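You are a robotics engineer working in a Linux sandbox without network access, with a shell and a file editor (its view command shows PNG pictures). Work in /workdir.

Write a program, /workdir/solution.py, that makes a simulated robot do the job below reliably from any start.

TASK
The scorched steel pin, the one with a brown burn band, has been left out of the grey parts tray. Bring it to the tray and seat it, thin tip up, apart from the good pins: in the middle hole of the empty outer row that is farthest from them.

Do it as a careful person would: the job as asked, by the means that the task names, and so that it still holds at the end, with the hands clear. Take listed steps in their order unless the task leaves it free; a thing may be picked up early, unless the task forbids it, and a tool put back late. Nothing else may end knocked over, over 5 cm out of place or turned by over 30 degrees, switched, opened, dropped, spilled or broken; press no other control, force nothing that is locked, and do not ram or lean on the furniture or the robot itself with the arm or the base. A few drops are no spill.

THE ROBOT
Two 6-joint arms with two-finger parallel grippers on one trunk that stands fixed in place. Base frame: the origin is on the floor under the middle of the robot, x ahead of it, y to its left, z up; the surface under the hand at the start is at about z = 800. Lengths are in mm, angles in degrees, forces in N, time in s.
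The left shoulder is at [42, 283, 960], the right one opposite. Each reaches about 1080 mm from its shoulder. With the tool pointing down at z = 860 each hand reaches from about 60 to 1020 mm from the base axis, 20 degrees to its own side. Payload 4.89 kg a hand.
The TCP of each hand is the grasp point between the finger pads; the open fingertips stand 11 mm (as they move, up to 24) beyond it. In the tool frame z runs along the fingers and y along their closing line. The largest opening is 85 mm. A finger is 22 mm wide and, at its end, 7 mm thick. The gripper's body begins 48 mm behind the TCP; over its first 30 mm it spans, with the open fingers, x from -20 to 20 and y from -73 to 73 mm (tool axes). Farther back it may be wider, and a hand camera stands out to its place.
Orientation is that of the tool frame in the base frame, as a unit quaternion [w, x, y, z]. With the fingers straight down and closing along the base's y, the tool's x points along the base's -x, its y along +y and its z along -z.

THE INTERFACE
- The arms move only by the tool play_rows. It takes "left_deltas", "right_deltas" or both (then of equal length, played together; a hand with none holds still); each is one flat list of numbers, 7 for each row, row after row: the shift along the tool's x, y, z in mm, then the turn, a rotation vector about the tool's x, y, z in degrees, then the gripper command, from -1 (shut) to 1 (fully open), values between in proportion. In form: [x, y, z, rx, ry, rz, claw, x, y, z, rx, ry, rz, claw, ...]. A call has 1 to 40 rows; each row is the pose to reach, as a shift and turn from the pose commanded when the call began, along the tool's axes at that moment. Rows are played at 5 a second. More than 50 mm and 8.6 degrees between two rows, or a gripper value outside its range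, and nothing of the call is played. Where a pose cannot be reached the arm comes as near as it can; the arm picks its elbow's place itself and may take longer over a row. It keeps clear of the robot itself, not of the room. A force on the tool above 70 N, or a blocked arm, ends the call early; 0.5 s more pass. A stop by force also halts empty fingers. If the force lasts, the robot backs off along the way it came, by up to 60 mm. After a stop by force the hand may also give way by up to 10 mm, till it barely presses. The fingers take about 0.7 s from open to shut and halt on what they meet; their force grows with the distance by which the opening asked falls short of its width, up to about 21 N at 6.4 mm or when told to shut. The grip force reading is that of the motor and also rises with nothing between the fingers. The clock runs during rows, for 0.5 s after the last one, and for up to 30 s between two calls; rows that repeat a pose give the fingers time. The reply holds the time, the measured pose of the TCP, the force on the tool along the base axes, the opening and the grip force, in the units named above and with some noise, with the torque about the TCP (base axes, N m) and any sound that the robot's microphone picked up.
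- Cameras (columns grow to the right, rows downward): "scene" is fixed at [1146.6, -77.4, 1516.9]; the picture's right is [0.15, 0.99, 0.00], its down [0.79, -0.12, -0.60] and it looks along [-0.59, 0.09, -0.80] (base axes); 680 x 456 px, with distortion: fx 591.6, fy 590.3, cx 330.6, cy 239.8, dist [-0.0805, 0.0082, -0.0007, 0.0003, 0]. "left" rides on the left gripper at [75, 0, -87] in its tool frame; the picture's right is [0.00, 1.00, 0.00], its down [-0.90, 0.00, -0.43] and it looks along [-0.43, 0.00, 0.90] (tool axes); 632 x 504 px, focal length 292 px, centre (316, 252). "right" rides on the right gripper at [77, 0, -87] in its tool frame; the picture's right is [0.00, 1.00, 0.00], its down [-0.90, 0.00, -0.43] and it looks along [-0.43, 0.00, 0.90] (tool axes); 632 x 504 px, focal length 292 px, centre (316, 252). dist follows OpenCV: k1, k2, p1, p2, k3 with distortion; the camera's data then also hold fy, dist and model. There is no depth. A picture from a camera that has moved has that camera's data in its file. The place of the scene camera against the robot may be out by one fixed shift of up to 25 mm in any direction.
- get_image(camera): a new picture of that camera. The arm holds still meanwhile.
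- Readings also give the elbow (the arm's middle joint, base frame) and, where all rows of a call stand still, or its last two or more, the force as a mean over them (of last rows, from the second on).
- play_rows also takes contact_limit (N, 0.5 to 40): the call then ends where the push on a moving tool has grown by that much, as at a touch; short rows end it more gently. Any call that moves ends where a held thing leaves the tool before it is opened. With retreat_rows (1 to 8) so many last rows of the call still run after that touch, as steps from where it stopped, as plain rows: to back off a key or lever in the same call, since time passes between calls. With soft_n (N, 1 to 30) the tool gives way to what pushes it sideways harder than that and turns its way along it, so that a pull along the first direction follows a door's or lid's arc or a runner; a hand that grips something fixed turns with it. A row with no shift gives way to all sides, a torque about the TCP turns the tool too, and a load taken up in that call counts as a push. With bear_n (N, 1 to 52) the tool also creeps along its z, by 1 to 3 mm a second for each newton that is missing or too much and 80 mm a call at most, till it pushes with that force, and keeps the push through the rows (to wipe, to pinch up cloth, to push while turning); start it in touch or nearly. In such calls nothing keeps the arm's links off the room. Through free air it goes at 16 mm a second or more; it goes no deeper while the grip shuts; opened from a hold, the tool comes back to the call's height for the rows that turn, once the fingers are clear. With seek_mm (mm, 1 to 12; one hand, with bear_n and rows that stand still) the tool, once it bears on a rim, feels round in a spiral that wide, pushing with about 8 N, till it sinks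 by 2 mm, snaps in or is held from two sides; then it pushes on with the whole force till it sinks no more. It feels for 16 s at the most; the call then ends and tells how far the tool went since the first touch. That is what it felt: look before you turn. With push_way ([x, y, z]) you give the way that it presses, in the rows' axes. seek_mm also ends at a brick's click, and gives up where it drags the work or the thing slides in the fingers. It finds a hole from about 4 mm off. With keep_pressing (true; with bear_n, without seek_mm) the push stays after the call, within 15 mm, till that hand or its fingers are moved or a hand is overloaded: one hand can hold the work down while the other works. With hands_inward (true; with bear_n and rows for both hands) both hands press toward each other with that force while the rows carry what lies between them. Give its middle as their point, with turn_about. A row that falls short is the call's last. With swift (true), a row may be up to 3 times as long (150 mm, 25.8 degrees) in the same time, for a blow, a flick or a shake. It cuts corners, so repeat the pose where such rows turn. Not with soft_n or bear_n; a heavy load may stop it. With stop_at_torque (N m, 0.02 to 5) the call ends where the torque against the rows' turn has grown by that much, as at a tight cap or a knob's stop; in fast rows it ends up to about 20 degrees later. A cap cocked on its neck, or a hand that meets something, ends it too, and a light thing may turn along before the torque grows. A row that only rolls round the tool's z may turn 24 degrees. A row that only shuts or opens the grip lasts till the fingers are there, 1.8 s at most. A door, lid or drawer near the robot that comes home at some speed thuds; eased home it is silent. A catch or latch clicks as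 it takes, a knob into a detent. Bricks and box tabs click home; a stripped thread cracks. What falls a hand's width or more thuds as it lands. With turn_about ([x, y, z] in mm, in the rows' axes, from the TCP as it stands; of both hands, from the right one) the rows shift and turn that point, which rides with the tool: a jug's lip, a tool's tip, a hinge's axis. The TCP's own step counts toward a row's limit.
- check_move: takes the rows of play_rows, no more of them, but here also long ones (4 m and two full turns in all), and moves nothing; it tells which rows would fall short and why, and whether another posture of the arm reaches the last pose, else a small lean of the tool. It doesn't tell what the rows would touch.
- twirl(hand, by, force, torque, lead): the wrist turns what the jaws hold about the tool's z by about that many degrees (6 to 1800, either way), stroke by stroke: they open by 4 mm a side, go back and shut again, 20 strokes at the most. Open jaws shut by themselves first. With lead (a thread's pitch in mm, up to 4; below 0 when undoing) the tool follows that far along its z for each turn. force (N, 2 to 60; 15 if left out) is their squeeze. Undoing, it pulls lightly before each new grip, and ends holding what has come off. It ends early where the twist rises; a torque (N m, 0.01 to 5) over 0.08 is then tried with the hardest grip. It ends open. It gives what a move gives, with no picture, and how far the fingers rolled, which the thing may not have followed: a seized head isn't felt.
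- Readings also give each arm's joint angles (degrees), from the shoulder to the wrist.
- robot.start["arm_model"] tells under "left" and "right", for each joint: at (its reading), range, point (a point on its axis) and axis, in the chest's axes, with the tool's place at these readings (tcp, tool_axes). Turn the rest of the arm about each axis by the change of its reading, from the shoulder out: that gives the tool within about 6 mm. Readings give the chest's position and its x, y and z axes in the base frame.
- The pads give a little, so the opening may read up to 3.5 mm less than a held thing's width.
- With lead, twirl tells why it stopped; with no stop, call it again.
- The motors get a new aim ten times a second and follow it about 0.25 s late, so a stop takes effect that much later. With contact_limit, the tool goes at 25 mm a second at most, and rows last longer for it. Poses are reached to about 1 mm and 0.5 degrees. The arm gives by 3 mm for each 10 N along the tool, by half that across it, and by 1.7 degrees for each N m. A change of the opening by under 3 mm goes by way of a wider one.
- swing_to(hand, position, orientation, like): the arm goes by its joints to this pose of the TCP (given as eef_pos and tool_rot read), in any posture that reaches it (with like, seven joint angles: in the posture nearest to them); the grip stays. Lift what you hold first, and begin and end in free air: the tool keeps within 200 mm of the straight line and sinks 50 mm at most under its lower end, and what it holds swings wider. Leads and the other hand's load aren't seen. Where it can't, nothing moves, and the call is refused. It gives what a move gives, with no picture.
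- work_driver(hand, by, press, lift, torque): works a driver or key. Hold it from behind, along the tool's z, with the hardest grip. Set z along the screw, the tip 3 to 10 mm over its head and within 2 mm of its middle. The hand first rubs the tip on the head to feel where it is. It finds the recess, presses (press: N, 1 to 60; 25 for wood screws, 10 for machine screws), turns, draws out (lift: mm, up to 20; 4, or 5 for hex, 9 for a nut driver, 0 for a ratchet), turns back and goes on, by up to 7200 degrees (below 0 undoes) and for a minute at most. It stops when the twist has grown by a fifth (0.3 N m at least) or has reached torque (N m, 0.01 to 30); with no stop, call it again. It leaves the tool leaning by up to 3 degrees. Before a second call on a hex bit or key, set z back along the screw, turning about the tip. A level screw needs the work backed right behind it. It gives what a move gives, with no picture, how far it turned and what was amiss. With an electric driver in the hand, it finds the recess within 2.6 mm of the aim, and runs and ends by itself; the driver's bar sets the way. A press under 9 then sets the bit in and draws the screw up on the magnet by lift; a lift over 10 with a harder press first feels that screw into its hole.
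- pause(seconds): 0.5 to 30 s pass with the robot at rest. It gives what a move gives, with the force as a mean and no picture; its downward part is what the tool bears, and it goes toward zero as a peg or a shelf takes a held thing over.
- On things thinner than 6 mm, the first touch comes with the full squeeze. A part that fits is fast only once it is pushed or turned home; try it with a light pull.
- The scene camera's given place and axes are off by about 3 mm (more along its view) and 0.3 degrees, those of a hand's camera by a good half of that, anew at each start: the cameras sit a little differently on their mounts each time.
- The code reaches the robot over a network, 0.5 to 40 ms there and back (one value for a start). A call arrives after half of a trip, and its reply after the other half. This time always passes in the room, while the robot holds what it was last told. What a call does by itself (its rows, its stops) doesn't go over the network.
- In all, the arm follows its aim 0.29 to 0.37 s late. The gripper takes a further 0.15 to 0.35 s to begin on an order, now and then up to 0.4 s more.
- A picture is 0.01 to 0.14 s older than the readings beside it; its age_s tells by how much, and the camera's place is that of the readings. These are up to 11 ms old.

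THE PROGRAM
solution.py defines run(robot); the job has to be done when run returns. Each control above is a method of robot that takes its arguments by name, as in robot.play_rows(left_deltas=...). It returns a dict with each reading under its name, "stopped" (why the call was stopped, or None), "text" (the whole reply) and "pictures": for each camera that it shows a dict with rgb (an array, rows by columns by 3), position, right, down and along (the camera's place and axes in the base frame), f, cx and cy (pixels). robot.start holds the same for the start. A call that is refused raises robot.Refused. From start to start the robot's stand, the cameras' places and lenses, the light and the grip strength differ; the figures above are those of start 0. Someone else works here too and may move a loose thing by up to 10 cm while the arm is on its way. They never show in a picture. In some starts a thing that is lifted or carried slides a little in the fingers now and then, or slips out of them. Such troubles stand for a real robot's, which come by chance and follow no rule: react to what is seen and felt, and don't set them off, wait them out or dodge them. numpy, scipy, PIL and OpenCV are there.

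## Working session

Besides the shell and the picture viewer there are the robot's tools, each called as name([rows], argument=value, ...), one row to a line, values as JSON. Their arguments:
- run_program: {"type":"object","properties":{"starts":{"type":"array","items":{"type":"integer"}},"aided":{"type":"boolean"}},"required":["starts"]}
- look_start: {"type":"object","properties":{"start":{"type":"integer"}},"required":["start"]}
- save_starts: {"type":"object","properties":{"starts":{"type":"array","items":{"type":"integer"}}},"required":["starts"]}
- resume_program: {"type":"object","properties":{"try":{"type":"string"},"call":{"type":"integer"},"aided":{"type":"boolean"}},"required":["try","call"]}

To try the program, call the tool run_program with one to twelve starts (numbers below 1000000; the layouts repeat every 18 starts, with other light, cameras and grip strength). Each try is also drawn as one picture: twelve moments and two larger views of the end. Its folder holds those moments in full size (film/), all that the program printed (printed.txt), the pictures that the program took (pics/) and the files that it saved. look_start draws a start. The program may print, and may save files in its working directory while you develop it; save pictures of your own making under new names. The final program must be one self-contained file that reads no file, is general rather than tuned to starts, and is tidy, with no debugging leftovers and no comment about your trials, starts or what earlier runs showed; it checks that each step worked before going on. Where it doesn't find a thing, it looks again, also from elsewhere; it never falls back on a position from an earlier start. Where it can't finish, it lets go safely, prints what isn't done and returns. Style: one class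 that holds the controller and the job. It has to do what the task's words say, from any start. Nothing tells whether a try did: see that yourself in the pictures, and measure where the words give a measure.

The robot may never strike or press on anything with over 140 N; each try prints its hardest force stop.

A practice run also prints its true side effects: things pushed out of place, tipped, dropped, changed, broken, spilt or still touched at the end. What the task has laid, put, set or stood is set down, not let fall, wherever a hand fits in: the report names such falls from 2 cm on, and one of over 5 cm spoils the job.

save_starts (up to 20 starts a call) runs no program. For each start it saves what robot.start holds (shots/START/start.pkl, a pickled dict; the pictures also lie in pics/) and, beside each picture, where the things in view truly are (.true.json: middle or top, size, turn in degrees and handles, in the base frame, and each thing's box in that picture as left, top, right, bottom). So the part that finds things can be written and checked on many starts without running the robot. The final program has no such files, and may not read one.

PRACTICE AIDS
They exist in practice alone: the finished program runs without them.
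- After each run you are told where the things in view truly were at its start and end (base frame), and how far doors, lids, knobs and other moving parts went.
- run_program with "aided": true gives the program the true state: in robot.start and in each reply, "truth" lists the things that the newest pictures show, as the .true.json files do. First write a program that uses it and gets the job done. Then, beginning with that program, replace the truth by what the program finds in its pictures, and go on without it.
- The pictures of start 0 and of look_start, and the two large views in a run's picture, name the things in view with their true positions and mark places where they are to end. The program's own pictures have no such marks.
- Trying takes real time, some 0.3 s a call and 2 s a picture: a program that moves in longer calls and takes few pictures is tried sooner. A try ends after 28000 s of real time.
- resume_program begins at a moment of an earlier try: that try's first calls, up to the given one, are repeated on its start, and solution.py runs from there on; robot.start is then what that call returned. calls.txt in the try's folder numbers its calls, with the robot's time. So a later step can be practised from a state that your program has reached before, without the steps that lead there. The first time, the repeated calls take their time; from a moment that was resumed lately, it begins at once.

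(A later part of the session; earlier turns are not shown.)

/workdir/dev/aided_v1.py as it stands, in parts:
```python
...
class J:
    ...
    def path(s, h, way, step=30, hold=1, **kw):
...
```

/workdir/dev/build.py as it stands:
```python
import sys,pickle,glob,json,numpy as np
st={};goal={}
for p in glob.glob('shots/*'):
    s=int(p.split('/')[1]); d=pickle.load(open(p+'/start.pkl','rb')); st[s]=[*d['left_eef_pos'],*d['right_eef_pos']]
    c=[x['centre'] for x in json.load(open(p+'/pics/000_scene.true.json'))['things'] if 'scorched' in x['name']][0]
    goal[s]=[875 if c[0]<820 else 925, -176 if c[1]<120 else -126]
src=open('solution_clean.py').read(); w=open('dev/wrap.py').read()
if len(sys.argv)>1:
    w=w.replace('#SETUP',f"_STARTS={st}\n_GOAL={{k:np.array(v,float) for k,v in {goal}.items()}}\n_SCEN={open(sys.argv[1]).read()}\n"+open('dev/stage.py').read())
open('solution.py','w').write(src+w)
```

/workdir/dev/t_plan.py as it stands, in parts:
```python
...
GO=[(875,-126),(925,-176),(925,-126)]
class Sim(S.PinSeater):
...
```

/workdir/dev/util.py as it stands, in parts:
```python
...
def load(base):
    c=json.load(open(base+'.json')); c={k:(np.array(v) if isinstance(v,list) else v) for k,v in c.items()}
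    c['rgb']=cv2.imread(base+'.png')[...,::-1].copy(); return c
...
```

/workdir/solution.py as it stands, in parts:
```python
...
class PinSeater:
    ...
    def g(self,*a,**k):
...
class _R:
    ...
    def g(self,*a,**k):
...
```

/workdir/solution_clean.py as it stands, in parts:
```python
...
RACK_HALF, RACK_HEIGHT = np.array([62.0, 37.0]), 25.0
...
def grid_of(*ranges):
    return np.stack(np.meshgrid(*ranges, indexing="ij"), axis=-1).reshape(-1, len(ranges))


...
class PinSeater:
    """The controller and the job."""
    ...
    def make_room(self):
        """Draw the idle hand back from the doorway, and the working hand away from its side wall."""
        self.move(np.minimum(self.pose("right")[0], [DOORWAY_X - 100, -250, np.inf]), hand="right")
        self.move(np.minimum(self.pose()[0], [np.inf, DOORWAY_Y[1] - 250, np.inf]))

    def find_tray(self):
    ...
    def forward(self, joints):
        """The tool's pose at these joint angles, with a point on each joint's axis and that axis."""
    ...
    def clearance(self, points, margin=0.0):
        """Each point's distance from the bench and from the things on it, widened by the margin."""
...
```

run_program(starts=[200,201,204,206,207,210,211,215,216,217], aided=true)

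```text
start 200: the program crashed; ended at 38 s after 18 calls; force stops 0; side effects: none; picture: runs/025_start200/film.png
truly, at the start (base frame, mm): scorched pin middle [848.0, 150.0, 806.0], turned -90.0 degrees; tray front row centre hole top [925.0, -126.0, 823.0], turned -89.0 degrees; pin rack middle [815.0, 270.0, 812.0], turned -90.0 degrees; sponge middle [470.0, -590.0, 816.0]
truly, at the end (base frame, mm): scorched pin middle [803.0, 197.0, 806.0], turned 88.0 degrees; tray front row centre hole top [925.0, -126.0, 823.0], turned -89.0 degrees; pin rack middle [815.0, 270.0, 812.0], turned -90.0 degrees; steel pin middle [1114.0, -21.0, 855.0], turned 4.0 degrees; steel pin middle [1115.0, -42.0, 855.0], turned 41.0 degrees; steel pin middle [1146.0, 0.0, 855.0], turned -43.0 degrees; parts tray middle [1052.0, -119.0, 820.0], turned -89.0 degrees; steel pin middle [1115.0, -62.0, 855.0], turned 78.0 degrees; steel pin middle [1146.0, -21.0, 855.0], turned -6.0 degrees; steel pin middle [1115.0, -82.0, 855.0], turned 115.0 degrees; steel pin middle [1147.0, -41.0, 855.0], turned 31.0 degrees; sponge middle [470.0, -590.0, 816.0]; steel pin middle [1178.0, 0.0, 855.0], turned -53.0 degrees; steel pin middle [1147.0, -61.0, 855.0], turned 68.0 degrees; steel pin middle [1116.0, -103.0, 855.0], turned 152.0 degrees; steel pin middle [1178.0, -20.0, 855.0], turned -16.0 degrees
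SCENARIO ('R', (0, -72), 180, 'end')
staging: the pin is no longer where it was seen
Traceback (most recent call last):
  File "solution.py", line 1308, in run
    _setup(r); PinSeater(r).run()
    ~~~~~~^^^
  File "solution.py", line 1283, in _setup
    sc=_setup0(r)
  File "solution.py", line 1298, in _setup0
    else: _lay(S,dict(G=G,R=R,E=E)[sc[0]]+sc[1],*sc[2:])
          ~~~~^^^^^^^^^^^^^^^^^^^^^^^^^^^^^^^^^^^^^^^^^^
  File "solution.py", line 1242, in _lay
    S.pick_up(S.find_pin()); h=S.held
    ~~~~~~~~~^^^^^^^^^^^^^^
  File "solution.py", line 238, in pick_up
    pin, grip = self.hover_over(pin)
                ~~~~~~~~~~~~~~~^^^^^
  File "solution.py", line 275, in hover_over
    elif (refined := self.choose_grip(seen, grip)).rank == grip.rank:
                     ~~~~~~~~~~~~~~~~^^^^^^^^^^^^
  File "solution.py", line 1202, in g
    try: r=f(self,*a,**k)
           ~^^^^^^^^^^^^^
  File "solution.py", line 313, in choose_grip
    for rank, grip in ([options[earlier.rank]] if earlier else []) + options:
                        ~~~~~~~^^^^^^^^^^^^^^
IndexError: list index out of range

Traceback (most recent call last):
  File "solution.py", line 1308, in run
    _setup(r); PinSeater(r).run()
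    ~~~~~~^^^
  File "solution.py", line 1283, in _setup
    sc=_setup0(r)
  File "solution.py", line 1298, in _setup0
    else: _lay(S,dict(G=G,R=R,E=E)[sc[0]]+sc[1],*sc[2:])
          ~~~~^^^^^^^^^^^^^^^^^^^^^^^^^^^^^^^^^^^^^^^^^^
  File "solution.py", line 1242, in _lay
    S.pick_up(S.find_pin()); h=S.held
    ~~~~~~~~~^^^^^^^^^^^^^^
  File "solution.py", line 238, in pick_up
    pin, grip = self.hover_over(pin)
                ~~~~~~~~~~~~~~~^^^^^
  File "solution.py", line 275, in hover_over
    elif (refined := self.choose_grip(seen, grip)).rank == grip.rank:
                     ~~~~~~~~~~~~~~~~^^^^^^^^^^^^
  File "solution.py", line 1202, in g
    try: r=f(self,*a,**k)
           ~^^^^^^^^^^^^^
  File "solution.py", line 313, in choose_grip
    for rank, grip in ([options[earlier.rank]] if earlier else []) + options:
                        ~~~~~~~^^^^^^^^^^^^^^
IndexError: list index out of range

start 201: the program ran to its end; ended at 138 s after 56 calls; force stops 0; side effects: none; picture: runs/025_start201/film.png
truly, at the start (base frame, mm): scorched pin middle [798.0, 150.0, 806.0], turned -90.0 degrees; tray front row centre hole top [875.0, -126.0, 823.0], turned -89.0 degrees; pin rack middle [765.0, 270.0, 812.0], turned -90.0 degrees
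truly, at the end (base frame, mm): scorched pin middle [875.0, -126.0, 855.0], turned 37.0 degrees; tray front row centre hole top [875.0, -126.0, 823.0], turned -89.0 degrees; parts tray middle [1002.0, -119.0, 820.0], turned -89.0 degrees; steel pin middle [1065.0, -62.0, 855.0], turned 78.0 degrees; steel pin middle [1065.0, -82.0, 855.0], turned 115.0 degrees; steel pin middle [1065.0, -42.0, 855.0], turned 41.0 degrees; steel pin middle [1066.0, -103.0, 855.0], turned 152.0 degrees; steel pin middle [1064.0, -21.0, 855.0], turned 4.0 degrees; steel pin middle [1066.0, -123.0, 855.0], turned -171.0 degrees; steel pin middle [1067.0, -143.0, 855.0], turned -134.0 degrees; steel pin middle [1097.0, -61.0, 855.0], turned 68.0 degrees; steel pin middle [1097.0, -82.0, 855.0], turned 105.0 degrees; steel pin middle [1098.0, -102.0, 855.0], turned 142.0 degrees; steel pin middle [1098.0, -122.0, 855.0], turned 179.0 degrees; steel pin middle [1098.0, -143.0, 855.0], turned -144.0 degrees; pin rack middle [765.0, 270.0, 812.0], turned -90.0 degrees
SCENARIO ('G', (15, 60), 170, 'across', 839.0)
STAGED TRUE [893.0, -64.0, 846.0] -99.0 90 after call 25
The scorched pin is seated, tip up, in the middle of the outer row.

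start 204: the program ran to its end; ended at 155 s after 75 calls; force stops 0; side effects: none; picture: runs/025_start204/film.png
truly, at the start (base frame, mm): scorched pin middle [798.0, 150.0, 806.0], turned -90.0 degrees; tray front row centre hole top [875.0, -126.0, 823.0], turned -89.0 degrees; pin rack middle [765.0, 270.0, 812.0], turned -90.0 degrees
truly, at the end (base frame, mm): scorched pin middle [875.0, -126.0, 855.0], turned 119.0 degrees; tray front row centre hole top [875.0, -126.0, 823.0], turned -89.0 degrees; parts tray middle [1002.0, -119.0, 820.0], turned -89.0 degrees; steel pin middle [1065.0, -62.0, 855.0], turned 78.0 degrees; steel pin middle [1065.0, -82.0, 855.0], turned 115.0 degrees; steel pin middle [1065.0, -42.0, 855.0], turned 41.0 degrees; steel pin middle [1066.0, -103.0, 855.0], turned 152.0 degrees; steel pin middle [1064.0, -21.0, 855.0], turned 4.0 degrees; steel pin middle [1066.0, -123.0, 855.0], turned -171.0 degrees; steel pin middle [1067.0, -143.0, 855.0], turned -134.0 degrees; steel pin middle [1097.0, -61.0, 855.0], turned 68.0 degrees; steel pin middle [1097.0, -82.0, 855.0], turned 105.0 degrees; steel pin middle [1097.0, -41.0, 855.0], turned 31.0 degrees; steel pin middle [1098.0, -102.0, 855.0], turned 142.0 degrees; steel pin middle [1096.0, -21.0, 855.0], turned -6.0 degrees; steel pin middle [1098.0, -122.0, 855.0], turned 179.0 degrees
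SCENARIO ('E', (-14, 120), 90, 'end')
STAGED TRUE [849.0, -6.0, 806.0] 180.0 90 after call 27
The scorched pin is seated, tip up, in the middle of the outer row.

start 206: the program crashed; ended at 39 s after 20 calls; force stops 0; side effects: none; picture: runs/025_start206/film.png
truly, at the start (base frame, mm): scorched pin middle [848.0, 150.0, 806.0], turned -90.0 degrees; tray front row centre hole top [925.0, -126.0, 823.0], turned -89.0 degrees; pin rack middle [815.0, 270.0, 812.0], turned -90.0 degrees
truly, at the end (base frame, mm): scorched pin middle [848.0, 150.0, 806.0], turned -90.0 degrees; tray front row centre hole top [925.0, -126.0, 823.0], turned -89.0 degrees; pin rack middle [815.0, 270.0, 812.0], turned -90.0 degrees; steel pin middle [1146.0, 0.0, 855.0], turned -43.0 degrees; steel pin middle [1115.0, -62.0, 855.0], turned 78.0 degrees; parts tray middle [1052.0, -119.0, 820.0], turned -89.0 degrees; steel pin middle [1178.0, 0.0, 855.0], turned -53.0 degrees; steel pin middle [1147.0, -82.0, 855.0], turned 105.0 degrees; steel pin middle [1148.0, -102.0, 855.0], turned 142.0 degrees; sponge middle [470.0, -590.0, 816.0]; steel pin middle [1179.0, -101.0, 855.0], turned 132.0 degrees; steel pin middle [1180.0, -122.0, 855.0], turned 169.0 degrees; steel pin middle [1149.0, -163.0, 855.0], turned -107.0 degrees
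SCENARIO ('E', (-12, 60), 0, 'across', 800.0, (35, 0), 6.0)
staging: the hand has no room to grip the pin where it lies
staging: the hand has no room to grip the pin where it lies
staging: the hand has no room to grip the pin where it lies
staging: the hand has no room to grip the pin where it lies
Traceback (most recent call last):
  File "solution.py", line 1308, in run
    _setup(r); PinSeater(r).run()
    ~~~~~~^^^
  File "solution.py", line 1283, in _setup
    sc=_setup0(r)
  File "solution.py", line 1298, in _setup0
    else: _lay(S,dict(G=G,R=R,E=E)[sc[0]]+sc[1],*sc[2:])
          ~~~~^^^^^^^^^^^^^^^^^^^^^^^^^^^^^^^^^^^^^^^^^^
  File "solution.py", line 1247, in _lay
    S.move(place-off+1.5*UP,step=8); S.move(place+1.5*UP,step=5,contact_limit=6)
           ^^^^^
UnboundLocalError: cannot access local variable 'place' where it is not associated with a value

Traceback (most recent call last):
  File "solution.py", line 1308, in run
    _setup(r); PinSeater(r).run()
    ~~~~~~^^^
  File "solution.py", line 1283, in _setup
    sc=_setup0(r)
  File "solution.py", line 1298, in _setup0
    else: _lay(S,dict(G=G,R=R,E=E)[sc[0]]+sc[1],*sc[2:])
          ~~~~^^^^^^^^^^^^^^^^^^^^^^^^^^^^^^^^^^^^^^^^^^
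  File "solution.py", line 1247, in _lay
    S.move(place-off+1.5*UP,step=8); S.move(place+1.5*UP,step=5,contact_limit=6)
           ^^^^^
UnboundLocalError: cannot access local variable 'place' where it is not associated with a value

start 207: the program crashed; ended at 50 s after 31 calls; force stops 0; side effects: none; picture: runs/025_start207/film.png
truly, at the start (base frame, mm): scorched pin middle [798.0, 150.0, 806.0], turned -90.0 degrees; tray front row centre hole top [875.0, -126.0, 823.0], turned -89.0 degrees; pin rack middle [765.0, 270.0, 812.0], turned -90.0 degrees
truly, at the end (base frame, mm): scorched pin middle [838.0, 209.0, 806.0], turned 113.0 degrees; tray front row centre hole top [875.0, -126.0, 823.0], turned -89.0 degrees; pin rack middle [765.0, 270.0, 812.0], turned -90.0 degrees; steel pin middle [1064.0, -21.0, 855.0], turned 4.0 degrees; steel pin middle [1096.0, 0.0, 855.0], turned -43.0 degrees; steel pin middle [1065.0, -42.0, 855.0], turned 41.0 degrees; steel pin middle [1096.0, -21.0, 855.0], turned -6.0 degrees; steel pin middle [1065.0, -62.0, 855.0], turned 78.0 degrees; steel pin middle [1128.0, 0.0, 855.0], turned -53.0 degrees; steel pin middle [1097.0, -41.0, 855.0], turned 31.0 degrees; steel pin middle [1128.0, -20.0, 855.0], turned -16.0 degrees; steel pin middle [1065.0, -82.0, 855.0], turned 115.0 degrees; steel pin middle [1097.0, -61.0, 855.0], turned 68.0 degrees; parts tray middle [1002.0, -119.0, 820.0], turned -89.0 degrees; steel pin middle [1128.0, -41.0, 855.0], turned 21.0 degrees; steel pin middle [1066.0, -103.0, 855.0], turned 152.0 degrees
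truly, parts that move: spray bottle trigger turns from 0 (shut) to 20 (open) degrees: -0 at the start, -0 to -0 on the way, -0 at the end
SCENARIO ('E', (-5, 60), 180, 'across', 800.0, (35, 0), 55.7)
staging: the pin doesn't show between the fingers
staging: the hand has no room to grip the pin where it lies
staging: the hand has no room to grip the pin where it lies
staging: the hand has no room to grip the pin where it lies
Traceback (most recent call last):
  File "solution.py", line 1308, in run
    _setup(r); PinSeater(r).run()
    ~~~~~~^^^
  File "solution.py", line 1283, in _setup
    sc=_setup0(r)
  File "solution.py", line 1298, in _setup0
    else: _lay(S,dict(G=G,R=R,E=E)[sc[0]]+sc[1],*sc[2:])
          ~~~~^^^^^^^^^^^^^^^^^^^^^^^^^^^^^^^^^^^^^^^^^^
  File "solution.py", line 1247, in _lay
    S.move(place-off+1.5*UP,step=8); S.move(place+1.5*UP,step=5,contact_limit=6)
           ^^^^^
UnboundLocalError: cannot access local variable 'place' where it is not associated with a value

Traceback (most recent call last):
  File "solution.py", line 1308, in run
    _setup(r); PinSeater(r).run()
    ~~~~~~^^^
  File "solution.py", line 1283, in _setup
    sc=_setup0(r)
  File "solution.py", line 1298, in _setup0
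    else: _lay(S,dict(G=G,R=R,E=E)[sc[0]]+sc[1],*sc[2:])
          ~~~~^^^^^^^^^^^^^^^^^^^^^^^^^^^^^^^^^^^^^^^^^^
  File "solution.py", line 1247, in _lay
    S.move(place-off+1.5*UP,step=8); S.move(place+1.5*UP,step=5,contact_limit=6)
           ^^^^^
UnboundLocalError: cannot access local variable 'place' where it is not associated with a value

start 210: the program ran to its end; ended at 275 s after 135 calls; force stops 0; side effects: none; picture: runs/025_start210/film.png
truly, at the start (base frame, mm): scorched pin middle [798.0, 150.0, 806.0], turned -90.0 degrees; tray front row centre hole top [875.0, -126.0, 823.0], turned -89.0 degrees; pin rack middle [765.0, 270.0, 812.0], turned -90.0 degrees
truly, at the end (base frame, mm): scorched pin middle [875.0, -127.0, 855.0], turned 54.0 degrees; tray front row centre hole top [875.0, -126.0, 823.0], turned -89.0 degrees; parts tray middle [1002.0, -119.0, 820.0], turned -89.0 degrees; steel pin middle [1065.0, -62.0, 855.0], turned 78.0 degrees; steel pin middle [1065.0, -82.0, 855.0], turned 115.0 degrees; steel pin middle [1065.0, -42.0, 855.0], turned 41.0 degrees; steel pin middle [1066.0, -103.0, 855.0], turned 152.0 degrees; steel pin middle [1064.0, -21.0, 855.0], turned 4.0 degrees; steel pin middle [1066.0, -123.0, 855.0], turned -171.0 degrees; steel pin middle [1067.0, -143.0, 855.0], turned -134.0 degrees; steel pin middle [1097.0, -61.0, 855.0], turned 68.0 degrees; steel pin middle [1097.0, -82.0, 855.0], turned 105.0 degrees; steel pin middle [1098.0, -102.0, 855.0], turned 142.0 degrees; steel pin middle [1096.0, -21.0, 855.0], turned -6.0 degrees; steel pin middle [1098.0, -122.0, 855.0], turned 179.0 degrees; steel pin middle [1096.0, 0.0, 855.0], turned -43.0 degrees
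SCENARIO ('stand', None)
STAGED TRUE [769.0, -69.0, 832.0] 26.0 0 after call 24
Setback: the pin slipped out of the fingers
Setback: the pin slipped out of the fingers
Setback: the pin slipped out of the fingers
Setback: the pin slipped out of the fingers
The scorched pin is seated, tip up, in the middle of the outer row.

start 211: the program ran to its end; ended at 143 s after 55 calls; force stops 0; side effects: none; picture: runs/025_start211/film.png
truly, at the start (base frame, mm): scorched pin middle [848.0, 100.0, 806.0], turned -90.0 degrees; tray front row centre hole top [925.0, -176.0, 823.0], turned -89.0 degrees; pin rack middle [815.0, 220.0, 812.0], turned -90.0 degrees
truly, at the end (base frame, mm): scorched pin middle [925.0, -176.0, 855.0], turned 17.0 degrees; tray front row centre hole top [925.0, -176.0, 823.0], turned -89.0 degrees; parts tray middle [1052.0, -169.0, 820.0], turned -89.0 degrees; pin rack middle [815.0, 220.0, 812.0], turned -90.0 degrees; steel pin middle [1115.0, -112.0, 855.0], turned 78.0 degrees; steel pin middle [1115.0, -132.0, 855.0], turned 115.0 degrees; steel pin middle [1115.0, -92.0, 855.0], turned 41.0 degrees; steel pin middle [1116.0, -153.0, 855.0], turned 152.0 degrees; steel pin middle [1114.0, -71.0, 855.0], turned 4.0 degrees; steel pin middle [1116.0, -173.0, 855.0], turned -171.0 degrees; steel pin middle [1116.0, -193.0, 855.0], turned -134.0 degrees; steel pin middle [1147.0, -111.0, 855.0], turned 68.0 degrees; steel pin middle [1147.0, -132.0, 855.0], turned 105.0 degrees; steel pin middle [1147.0, -91.0, 855.0], turned 31.0 degrees; steel pin middle [1148.0, -152.0, 855.0], turned 142.0 degrees; steel pin middle [1146.0, -71.0, 855.0], turned -6.0 degrees
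SCENARIO ('G', (-215, 200), 100, 'across', 806.0)
STAGED TRUE [709.0, 20.0, 806.0] -171.0 90 after call 25
The scorched pin is seated, tip up, in the middle of the outer row.

start 215: the program ran to its end; ended at 145 s after 68 calls; force stops 0; side effects: none; picture: runs/025_start215/film.png
truly, at the start (base frame, mm): scorched pin middle [848.0, 150.0, 806.0], turned -90.0 degrees; tray front row centre hole top [925.0, -126.0, 823.0], turned -89.0 degrees; pin rack middle [815.0, 270.0, 812.0], turned -90.0 degrees
truly, at the end (base frame, mm): scorched pin middle [926.0, -126.0, 855.0], turned -93.0 degrees; tray front row centre hole top [925.0, -126.0, 823.0], turned -89.0 degrees; parts tray middle [1052.0, -119.0, 820.0], turned -89.0 degrees; pin rack middle [815.0, 270.0, 812.0], turned -90.0 degrees; steel pin middle [1115.0, -62.0, 855.0], turned 78.0 degrees; steel pin middle [1115.0, -82.0, 855.0], turned 115.0 degrees; steel pin middle [1115.0, -42.0, 855.0], turned 41.0 degrees; steel pin middle [1116.0, -103.0, 855.0], turned 152.0 degrees; steel pin middle [1114.0, -21.0, 855.0], turned 4.0 degrees; steel pin middle [1116.0, -123.0, 855.0], turned -171.0 degrees; steel pin middle [1117.0, -143.0, 855.0], turned -134.0 degrees; steel pin middle [1147.0, -61.0, 855.0], turned 68.0 degrees; steel pin middle [1147.0, -82.0, 855.0], turned 105.0 degrees; steel pin middle [1148.0, -102.0, 855.0], turned 142.0 degrees; steel pin middle [1148.0, -122.0, 855.0], turned 179.0 degrees; steel pin middle [1148.0, -143.0, 855.0], turned -144.0 degrees
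SCENARIO ('drop', 'insert', 0.8)
Setback: the pin has slid too far in the fingers
Setback: the pin slipped out of the fingers
Setback: the pin slipped out of the fingers
The scorched pin is seated, tip up, in the middle of the outer row.

start 216: the program ran to its end; ended at 109 s after 55 calls; force stops 0; side effects: none; picture: runs/025_start216/film.png
truly, at the start (base frame, mm): scorched pin middle [798.0, 150.0, 806.0], turned -90.0 degrees; tray front row centre hole top [875.0, -126.0, 823.0], turned -89.0 degrees; pin rack middle [765.0, 270.0, 812.0], turned -90.0 degrees
truly, at the end (base frame, mm): scorched pin middle [875.0, -126.0, 855.0], turned 105.0 degrees; tray front row centre hole top [875.0, -126.0, 823.0], turned -89.0 degrees; parts tray middle [1002.0, -119.0, 820.0], turned -89.0 degrees; steel pin middle [1065.0, -62.0, 855.0], turned 78.0 degrees; steel pin middle [1065.0, -82.0, 855.0], turned 115.0 degrees; steel pin middle [1065.0, -42.0, 855.0], turned 41.0 degrees; steel pin middle [1066.0, -103.0, 855.0], turned 152.0 degrees; steel pin middle [1064.0, -21.0, 855.0], turned 4.0 degrees; steel pin middle [1066.0, -123.0, 855.0], turned -171.0 degrees; steel pin middle [1067.0, -143.0, 855.0], turned -134.0 degrees; steel pin middle [1097.0, -61.0, 855.0], turned 68.0 degrees; steel pin middle [1097.0, -82.0, 855.0], turned 105.0 degrees; steel pin middle [1097.0, -41.0, 855.0], turned 31.0 degrees; steel pin middle [1098.0, -102.0, 855.0], turned 142.0 degrees; steel pin middle [1096.0, -21.0, 855.0], turned -6.0 degrees; steel pin middle [1098.0, -122.0, 855.0], turned 179.0 degrees
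SCENARIO ('drop', 'line_up', 0.0)
Setback: the pin has slid too far in the fingers
The scorched pin is seated, tip up, in the middle of the outer row.

start 217: the program ran to its end; ended at 175 s after 78 calls; force stops 0; side effects: none; picture: runs/025_start217/film.png
truly, at the start (base frame, mm): scorched pin middle [848.0, 100.0, 806.0], turned -90.0 degrees; tray front row centre hole top [925.0, -176.0, 823.0], turned -89.0 degrees; pin rack middle [815.0, 220.0, 812.0], turned -90.0 degrees
truly, at the end (base frame, mm): scorched pin middle [925.0, -176.0, 855.0], turned -75.0 degrees; tray front row centre hole top [925.0, -176.0, 823.0], turned -89.0 degrees; parts tray middle [1052.0, -169.0, 820.0], turned -89.0 degrees; steel pin middle [1115.0, -112.0, 855.0], turned 78.0 degrees; steel pin middle [1115.0, -132.0, 855.0], turned 115.0 degrees; steel pin middle [1115.0, -92.0, 855.0], turned 41.0 degrees; steel pin middle [1116.0, -153.0, 855.0], turned 152.0 degrees; pin rack middle [815.0, 220.0, 812.0], turned -90.0 degrees; steel pin middle [1114.0, -71.0, 855.0], turned 4.0 degrees; steel pin middle [1116.0, -173.0, 855.0], turned -171.0 degrees; steel pin middle [1116.0, -193.0, 855.0], turned -134.0 degrees; steel pin middle [1147.0, -111.0, 855.0], turned 68.0 degrees; steel pin middle [1147.0, -132.0, 855.0], turned 105.0 degrees; steel pin middle [1148.0, -152.0, 855.0], turned 142.0 degrees; steel pin middle [1148.0, -172.0, 855.0], turned 179.0 degrees; steel pin middle [1146.0, -50.0, 855.0], turned -43.0 degrees
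SCENARIO ('drop', 'insert', 0.5)
Setback: the pin doesn't show between the fingers
Setback: the pin slipped out of the fingers
The scorched pin is seated, tip up, in the middle of the outer row.
```

```bash
cd /workdir && cp solution_clean.py solution.py && cat > dev/t_links.py <<'E'
import sys,json,pickle,glob,re,numpy as np
sys.path[:0]=['dev','.']
import solution_clean as S
from solution_clean import *
from types import SimpleNamespace as NS
D=pickle.load(open('shots/408/start.pkl','rb')); P=S.PinSeater(NS(start=D,Refused=KeyError))
for f in sorted(glob.glob(f'runs/{sys.argv[1]}_*/log.txt')):
    t=open(f).read()
    o=re.findall(r'update_tray -> True \{origin=(\[[^\]]*\])',t) or re.findall(r'find_tray -> None \{origin=(\[[^\]]*\])',t)
    o=np.array(eval(o[-1])); g=np.array([875 if o[0]<900 else 925,-176 if o[1]<-150 else -126,839.])
    P.tray=NS(origin=g,yaw=1.,first_filled_row=6); P.rack=NS(middle=np.array([g[0]-110,g[1]+396,0.]),yaw=90.,half=RACK_HALF,top=825.)
    best=(1e9,)
    for l in t.split('\n'):
        m=re.search(r' J(\[[^\]]*\])',l)
        if m:
            J=np.delete(np.array(eval(m.group(1))),2); pts=P.forward(J)[2]
            L=np.vstack([np.linspace(pts[2],pts[3],6),np.linspace(pts[3],pts[4],3),np.linspace(pts[4],pts[5],3)])
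            best=min(best,(round(P.clearance(L).min()),l.split()[0],pts[3].round().tolist()))
    leans=[round(float(np.degrees(np.arctan2(-a[2],a[0])))) for a in (eval(x) for x in re.findall(r'measure_held_pin -> None \{foot=\S+ axis=(\[[^\]]*\])',t))]
    print(f[5:-8],'least link room',best,'blocked',t.count('blocked'),'leans',leans,'depth',re.findall(r' insert -> .*foot-goal \[[^,]*,[^,]*,([^\]]*)\]',t),'seated',re.findall(r'is_seated -> (\w+)',t))
E
python3 dev/t_links.py 025; grep -n "!!" runs/025_start217/log.txt runs/025_start215/log.txt runs/025_start210/log.txt| cut -c1-170
```

```text
025_start200 least link room (75, '1.9', [591.0, 405.0, 1297.0]) blocked 0 leans [] depth [] seated []
025_start201 least link room (102, '130.3', [746.0, 216.0, 927.0]) blocked 0 leans [33, 33, 33] depth ['-13.6'] seated ['True']
025_start204 least link room (108, '147.0', [745.0, 212.0, 933.0]) blocked 0 leans [34, 34, 34] depth ['-15.6'] seated ['True']
025_start206 least link room (149, '18.5', [773.0, 296.0, 1203.0]) blocked 0 leans [] depth [] seated []
025_start207 least link room (119, '38.0', [754.0, 346.0, 1203.0]) blocked 0 leans [] depth [] seated []
025_start210 least link room (92, '73.2', [613.0, 257.0, 892.0]) blocked 0 leans [34, 34, 34, 34, 33] depth ['-14.8'] seated ['True']
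025_start211 least link room (96, '1.5', [505.0, 410.0, 1329.0]) blocked 0 leans [33, 33] depth ['-14.3'] seated ['True']
025_start215 least link room (104, '137.1', [793.0, 215.0, 929.0]) blocked 0 leans [33, 34, 34] depth ['-13.7'] seated ['True']
025_start216 least link room (92, '101.8', [745.0, 220.0, 917.0]) blocked 0 leans [35, 35, 34, 31, 31] depth ['-14.7'] seated ['True']
025_start217 least link room (95, '138.9', [684.0, -16.0, 895.0]) blocked 0 leans [34, 33, 33] depth ['-17.8'] seated ['True']
runs/025_start217/log.txt:24:23.3 close_in !! the pin doesn't show between the fingers
runs/025_start217/log.txt:84:97.8 play !! the pin slipped out of the fingers
runs/025_start217/log.txt:85:97.8 insert !! the pin slipped out of the fingers
runs/025_start215/log.txt:37:44.3 play !! the pin has slid too far in the fingers
runs/025_start215/log.txt:38:44.3 insert !! the pin has slid too far in the fingers
runs/025_start215/log.txt:40:51.6 play !! the pin slipped out of the fingers
runs/025_start215/log.txt:41:51.6 lay_down !! the pin slipped out of the fingers
runs/025_start215/log.txt:69:88.0 play !! the pin slipped out of the fingers
runs/025_start215/log.txt:70:88.0 lay_down !! the pin slipped out of the fingers
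runs/025_start210/log.txt:61:80.3 play !! the pin slipped out of the fingers
runs/025_start210/log.txt:83:111.4 play !! the pin slipped out of the fingers
runs/025_start210/log.txt:131:175.4 play !! the pin slipped out of the fingers
runs/025_start210/log.txt:157:210.2 play !! the pin slipped out of the fingers
runs/025_start210/log.txt:158:210.2 turn_upright !! the pin slipped out of the fingers
```

View /workdir/runs/025_start217/film.png

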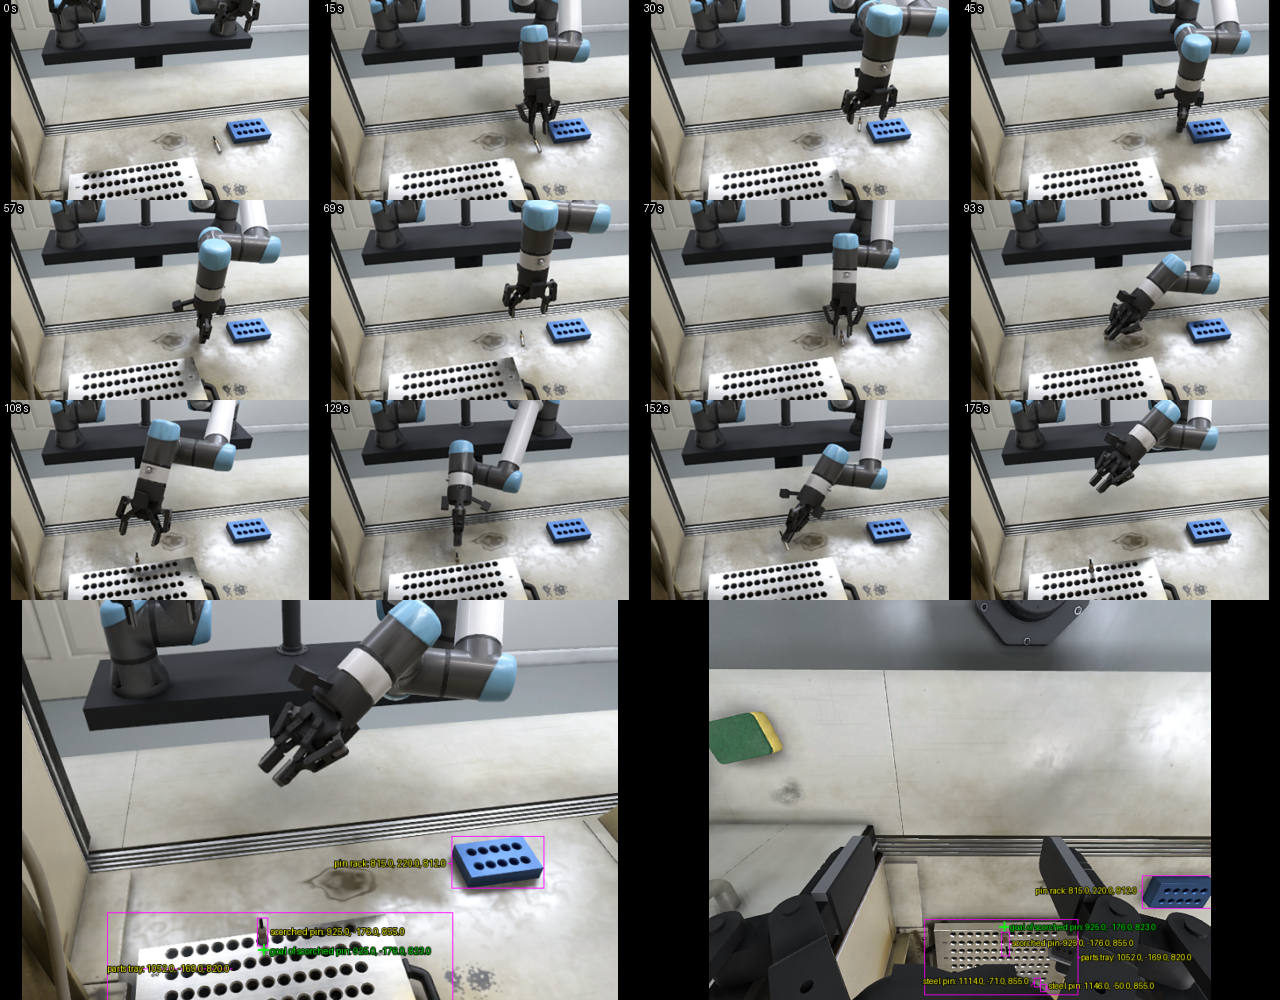

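```bash
cd /workdir && cat > dev/t_first.py <<'E'
import sys; sys.path[:0]=['dev','.']
from t_plan import *
import glob
starts=[pickle.load(open(p+'/start.pkl','rb')) for p in glob.glob('shots/*')]
L=np.array([d['left_eef_pos'] for d in starts]); print(len(L),L.min(0),L.max(0),{tuple(np.round(d['left_tool_rot'],2)) for d in starts})
def first(p):
    P=Sim(GO[0],None); P.rack=None; P.pp['left']=P.aim['left']=(np.array(p),P.pp['left'][1])
    n=[]; real=P.try_travel
    def tt(*a): r=real(*a); n.append(r); return r
    P.try_travel=tt
    P.make_room()
    try: P.find_tray()
    except RuntimeError: pass
    return p,n
if __name__=='__main__':
    lo,hi=L.min(0)-25,L.max(0)+25
    A=list(L)+list(grid_of(*[np.linspace(a,b,4) for a,b in zip(lo,hi)]))
    R=Pool(2).map(first,A); print(len(R),'first try ok',sum(n==[True] for p,n in R))
    for p,n in R:
        if n!=[True]: print(np.round(p),n)
E
python3 dev/t_first.py
```

```text
39 [ 508.5  142.8 1038.8] [ 694.3  375.4 1141. ] {(np.float64(0.0), np.float64(0.0), np.float64(1.0), np.float64(0.0))}
103 first try ok 103
```

```bash
cd /workdir && python3 dev/build.py
```

```text
(no output)
```

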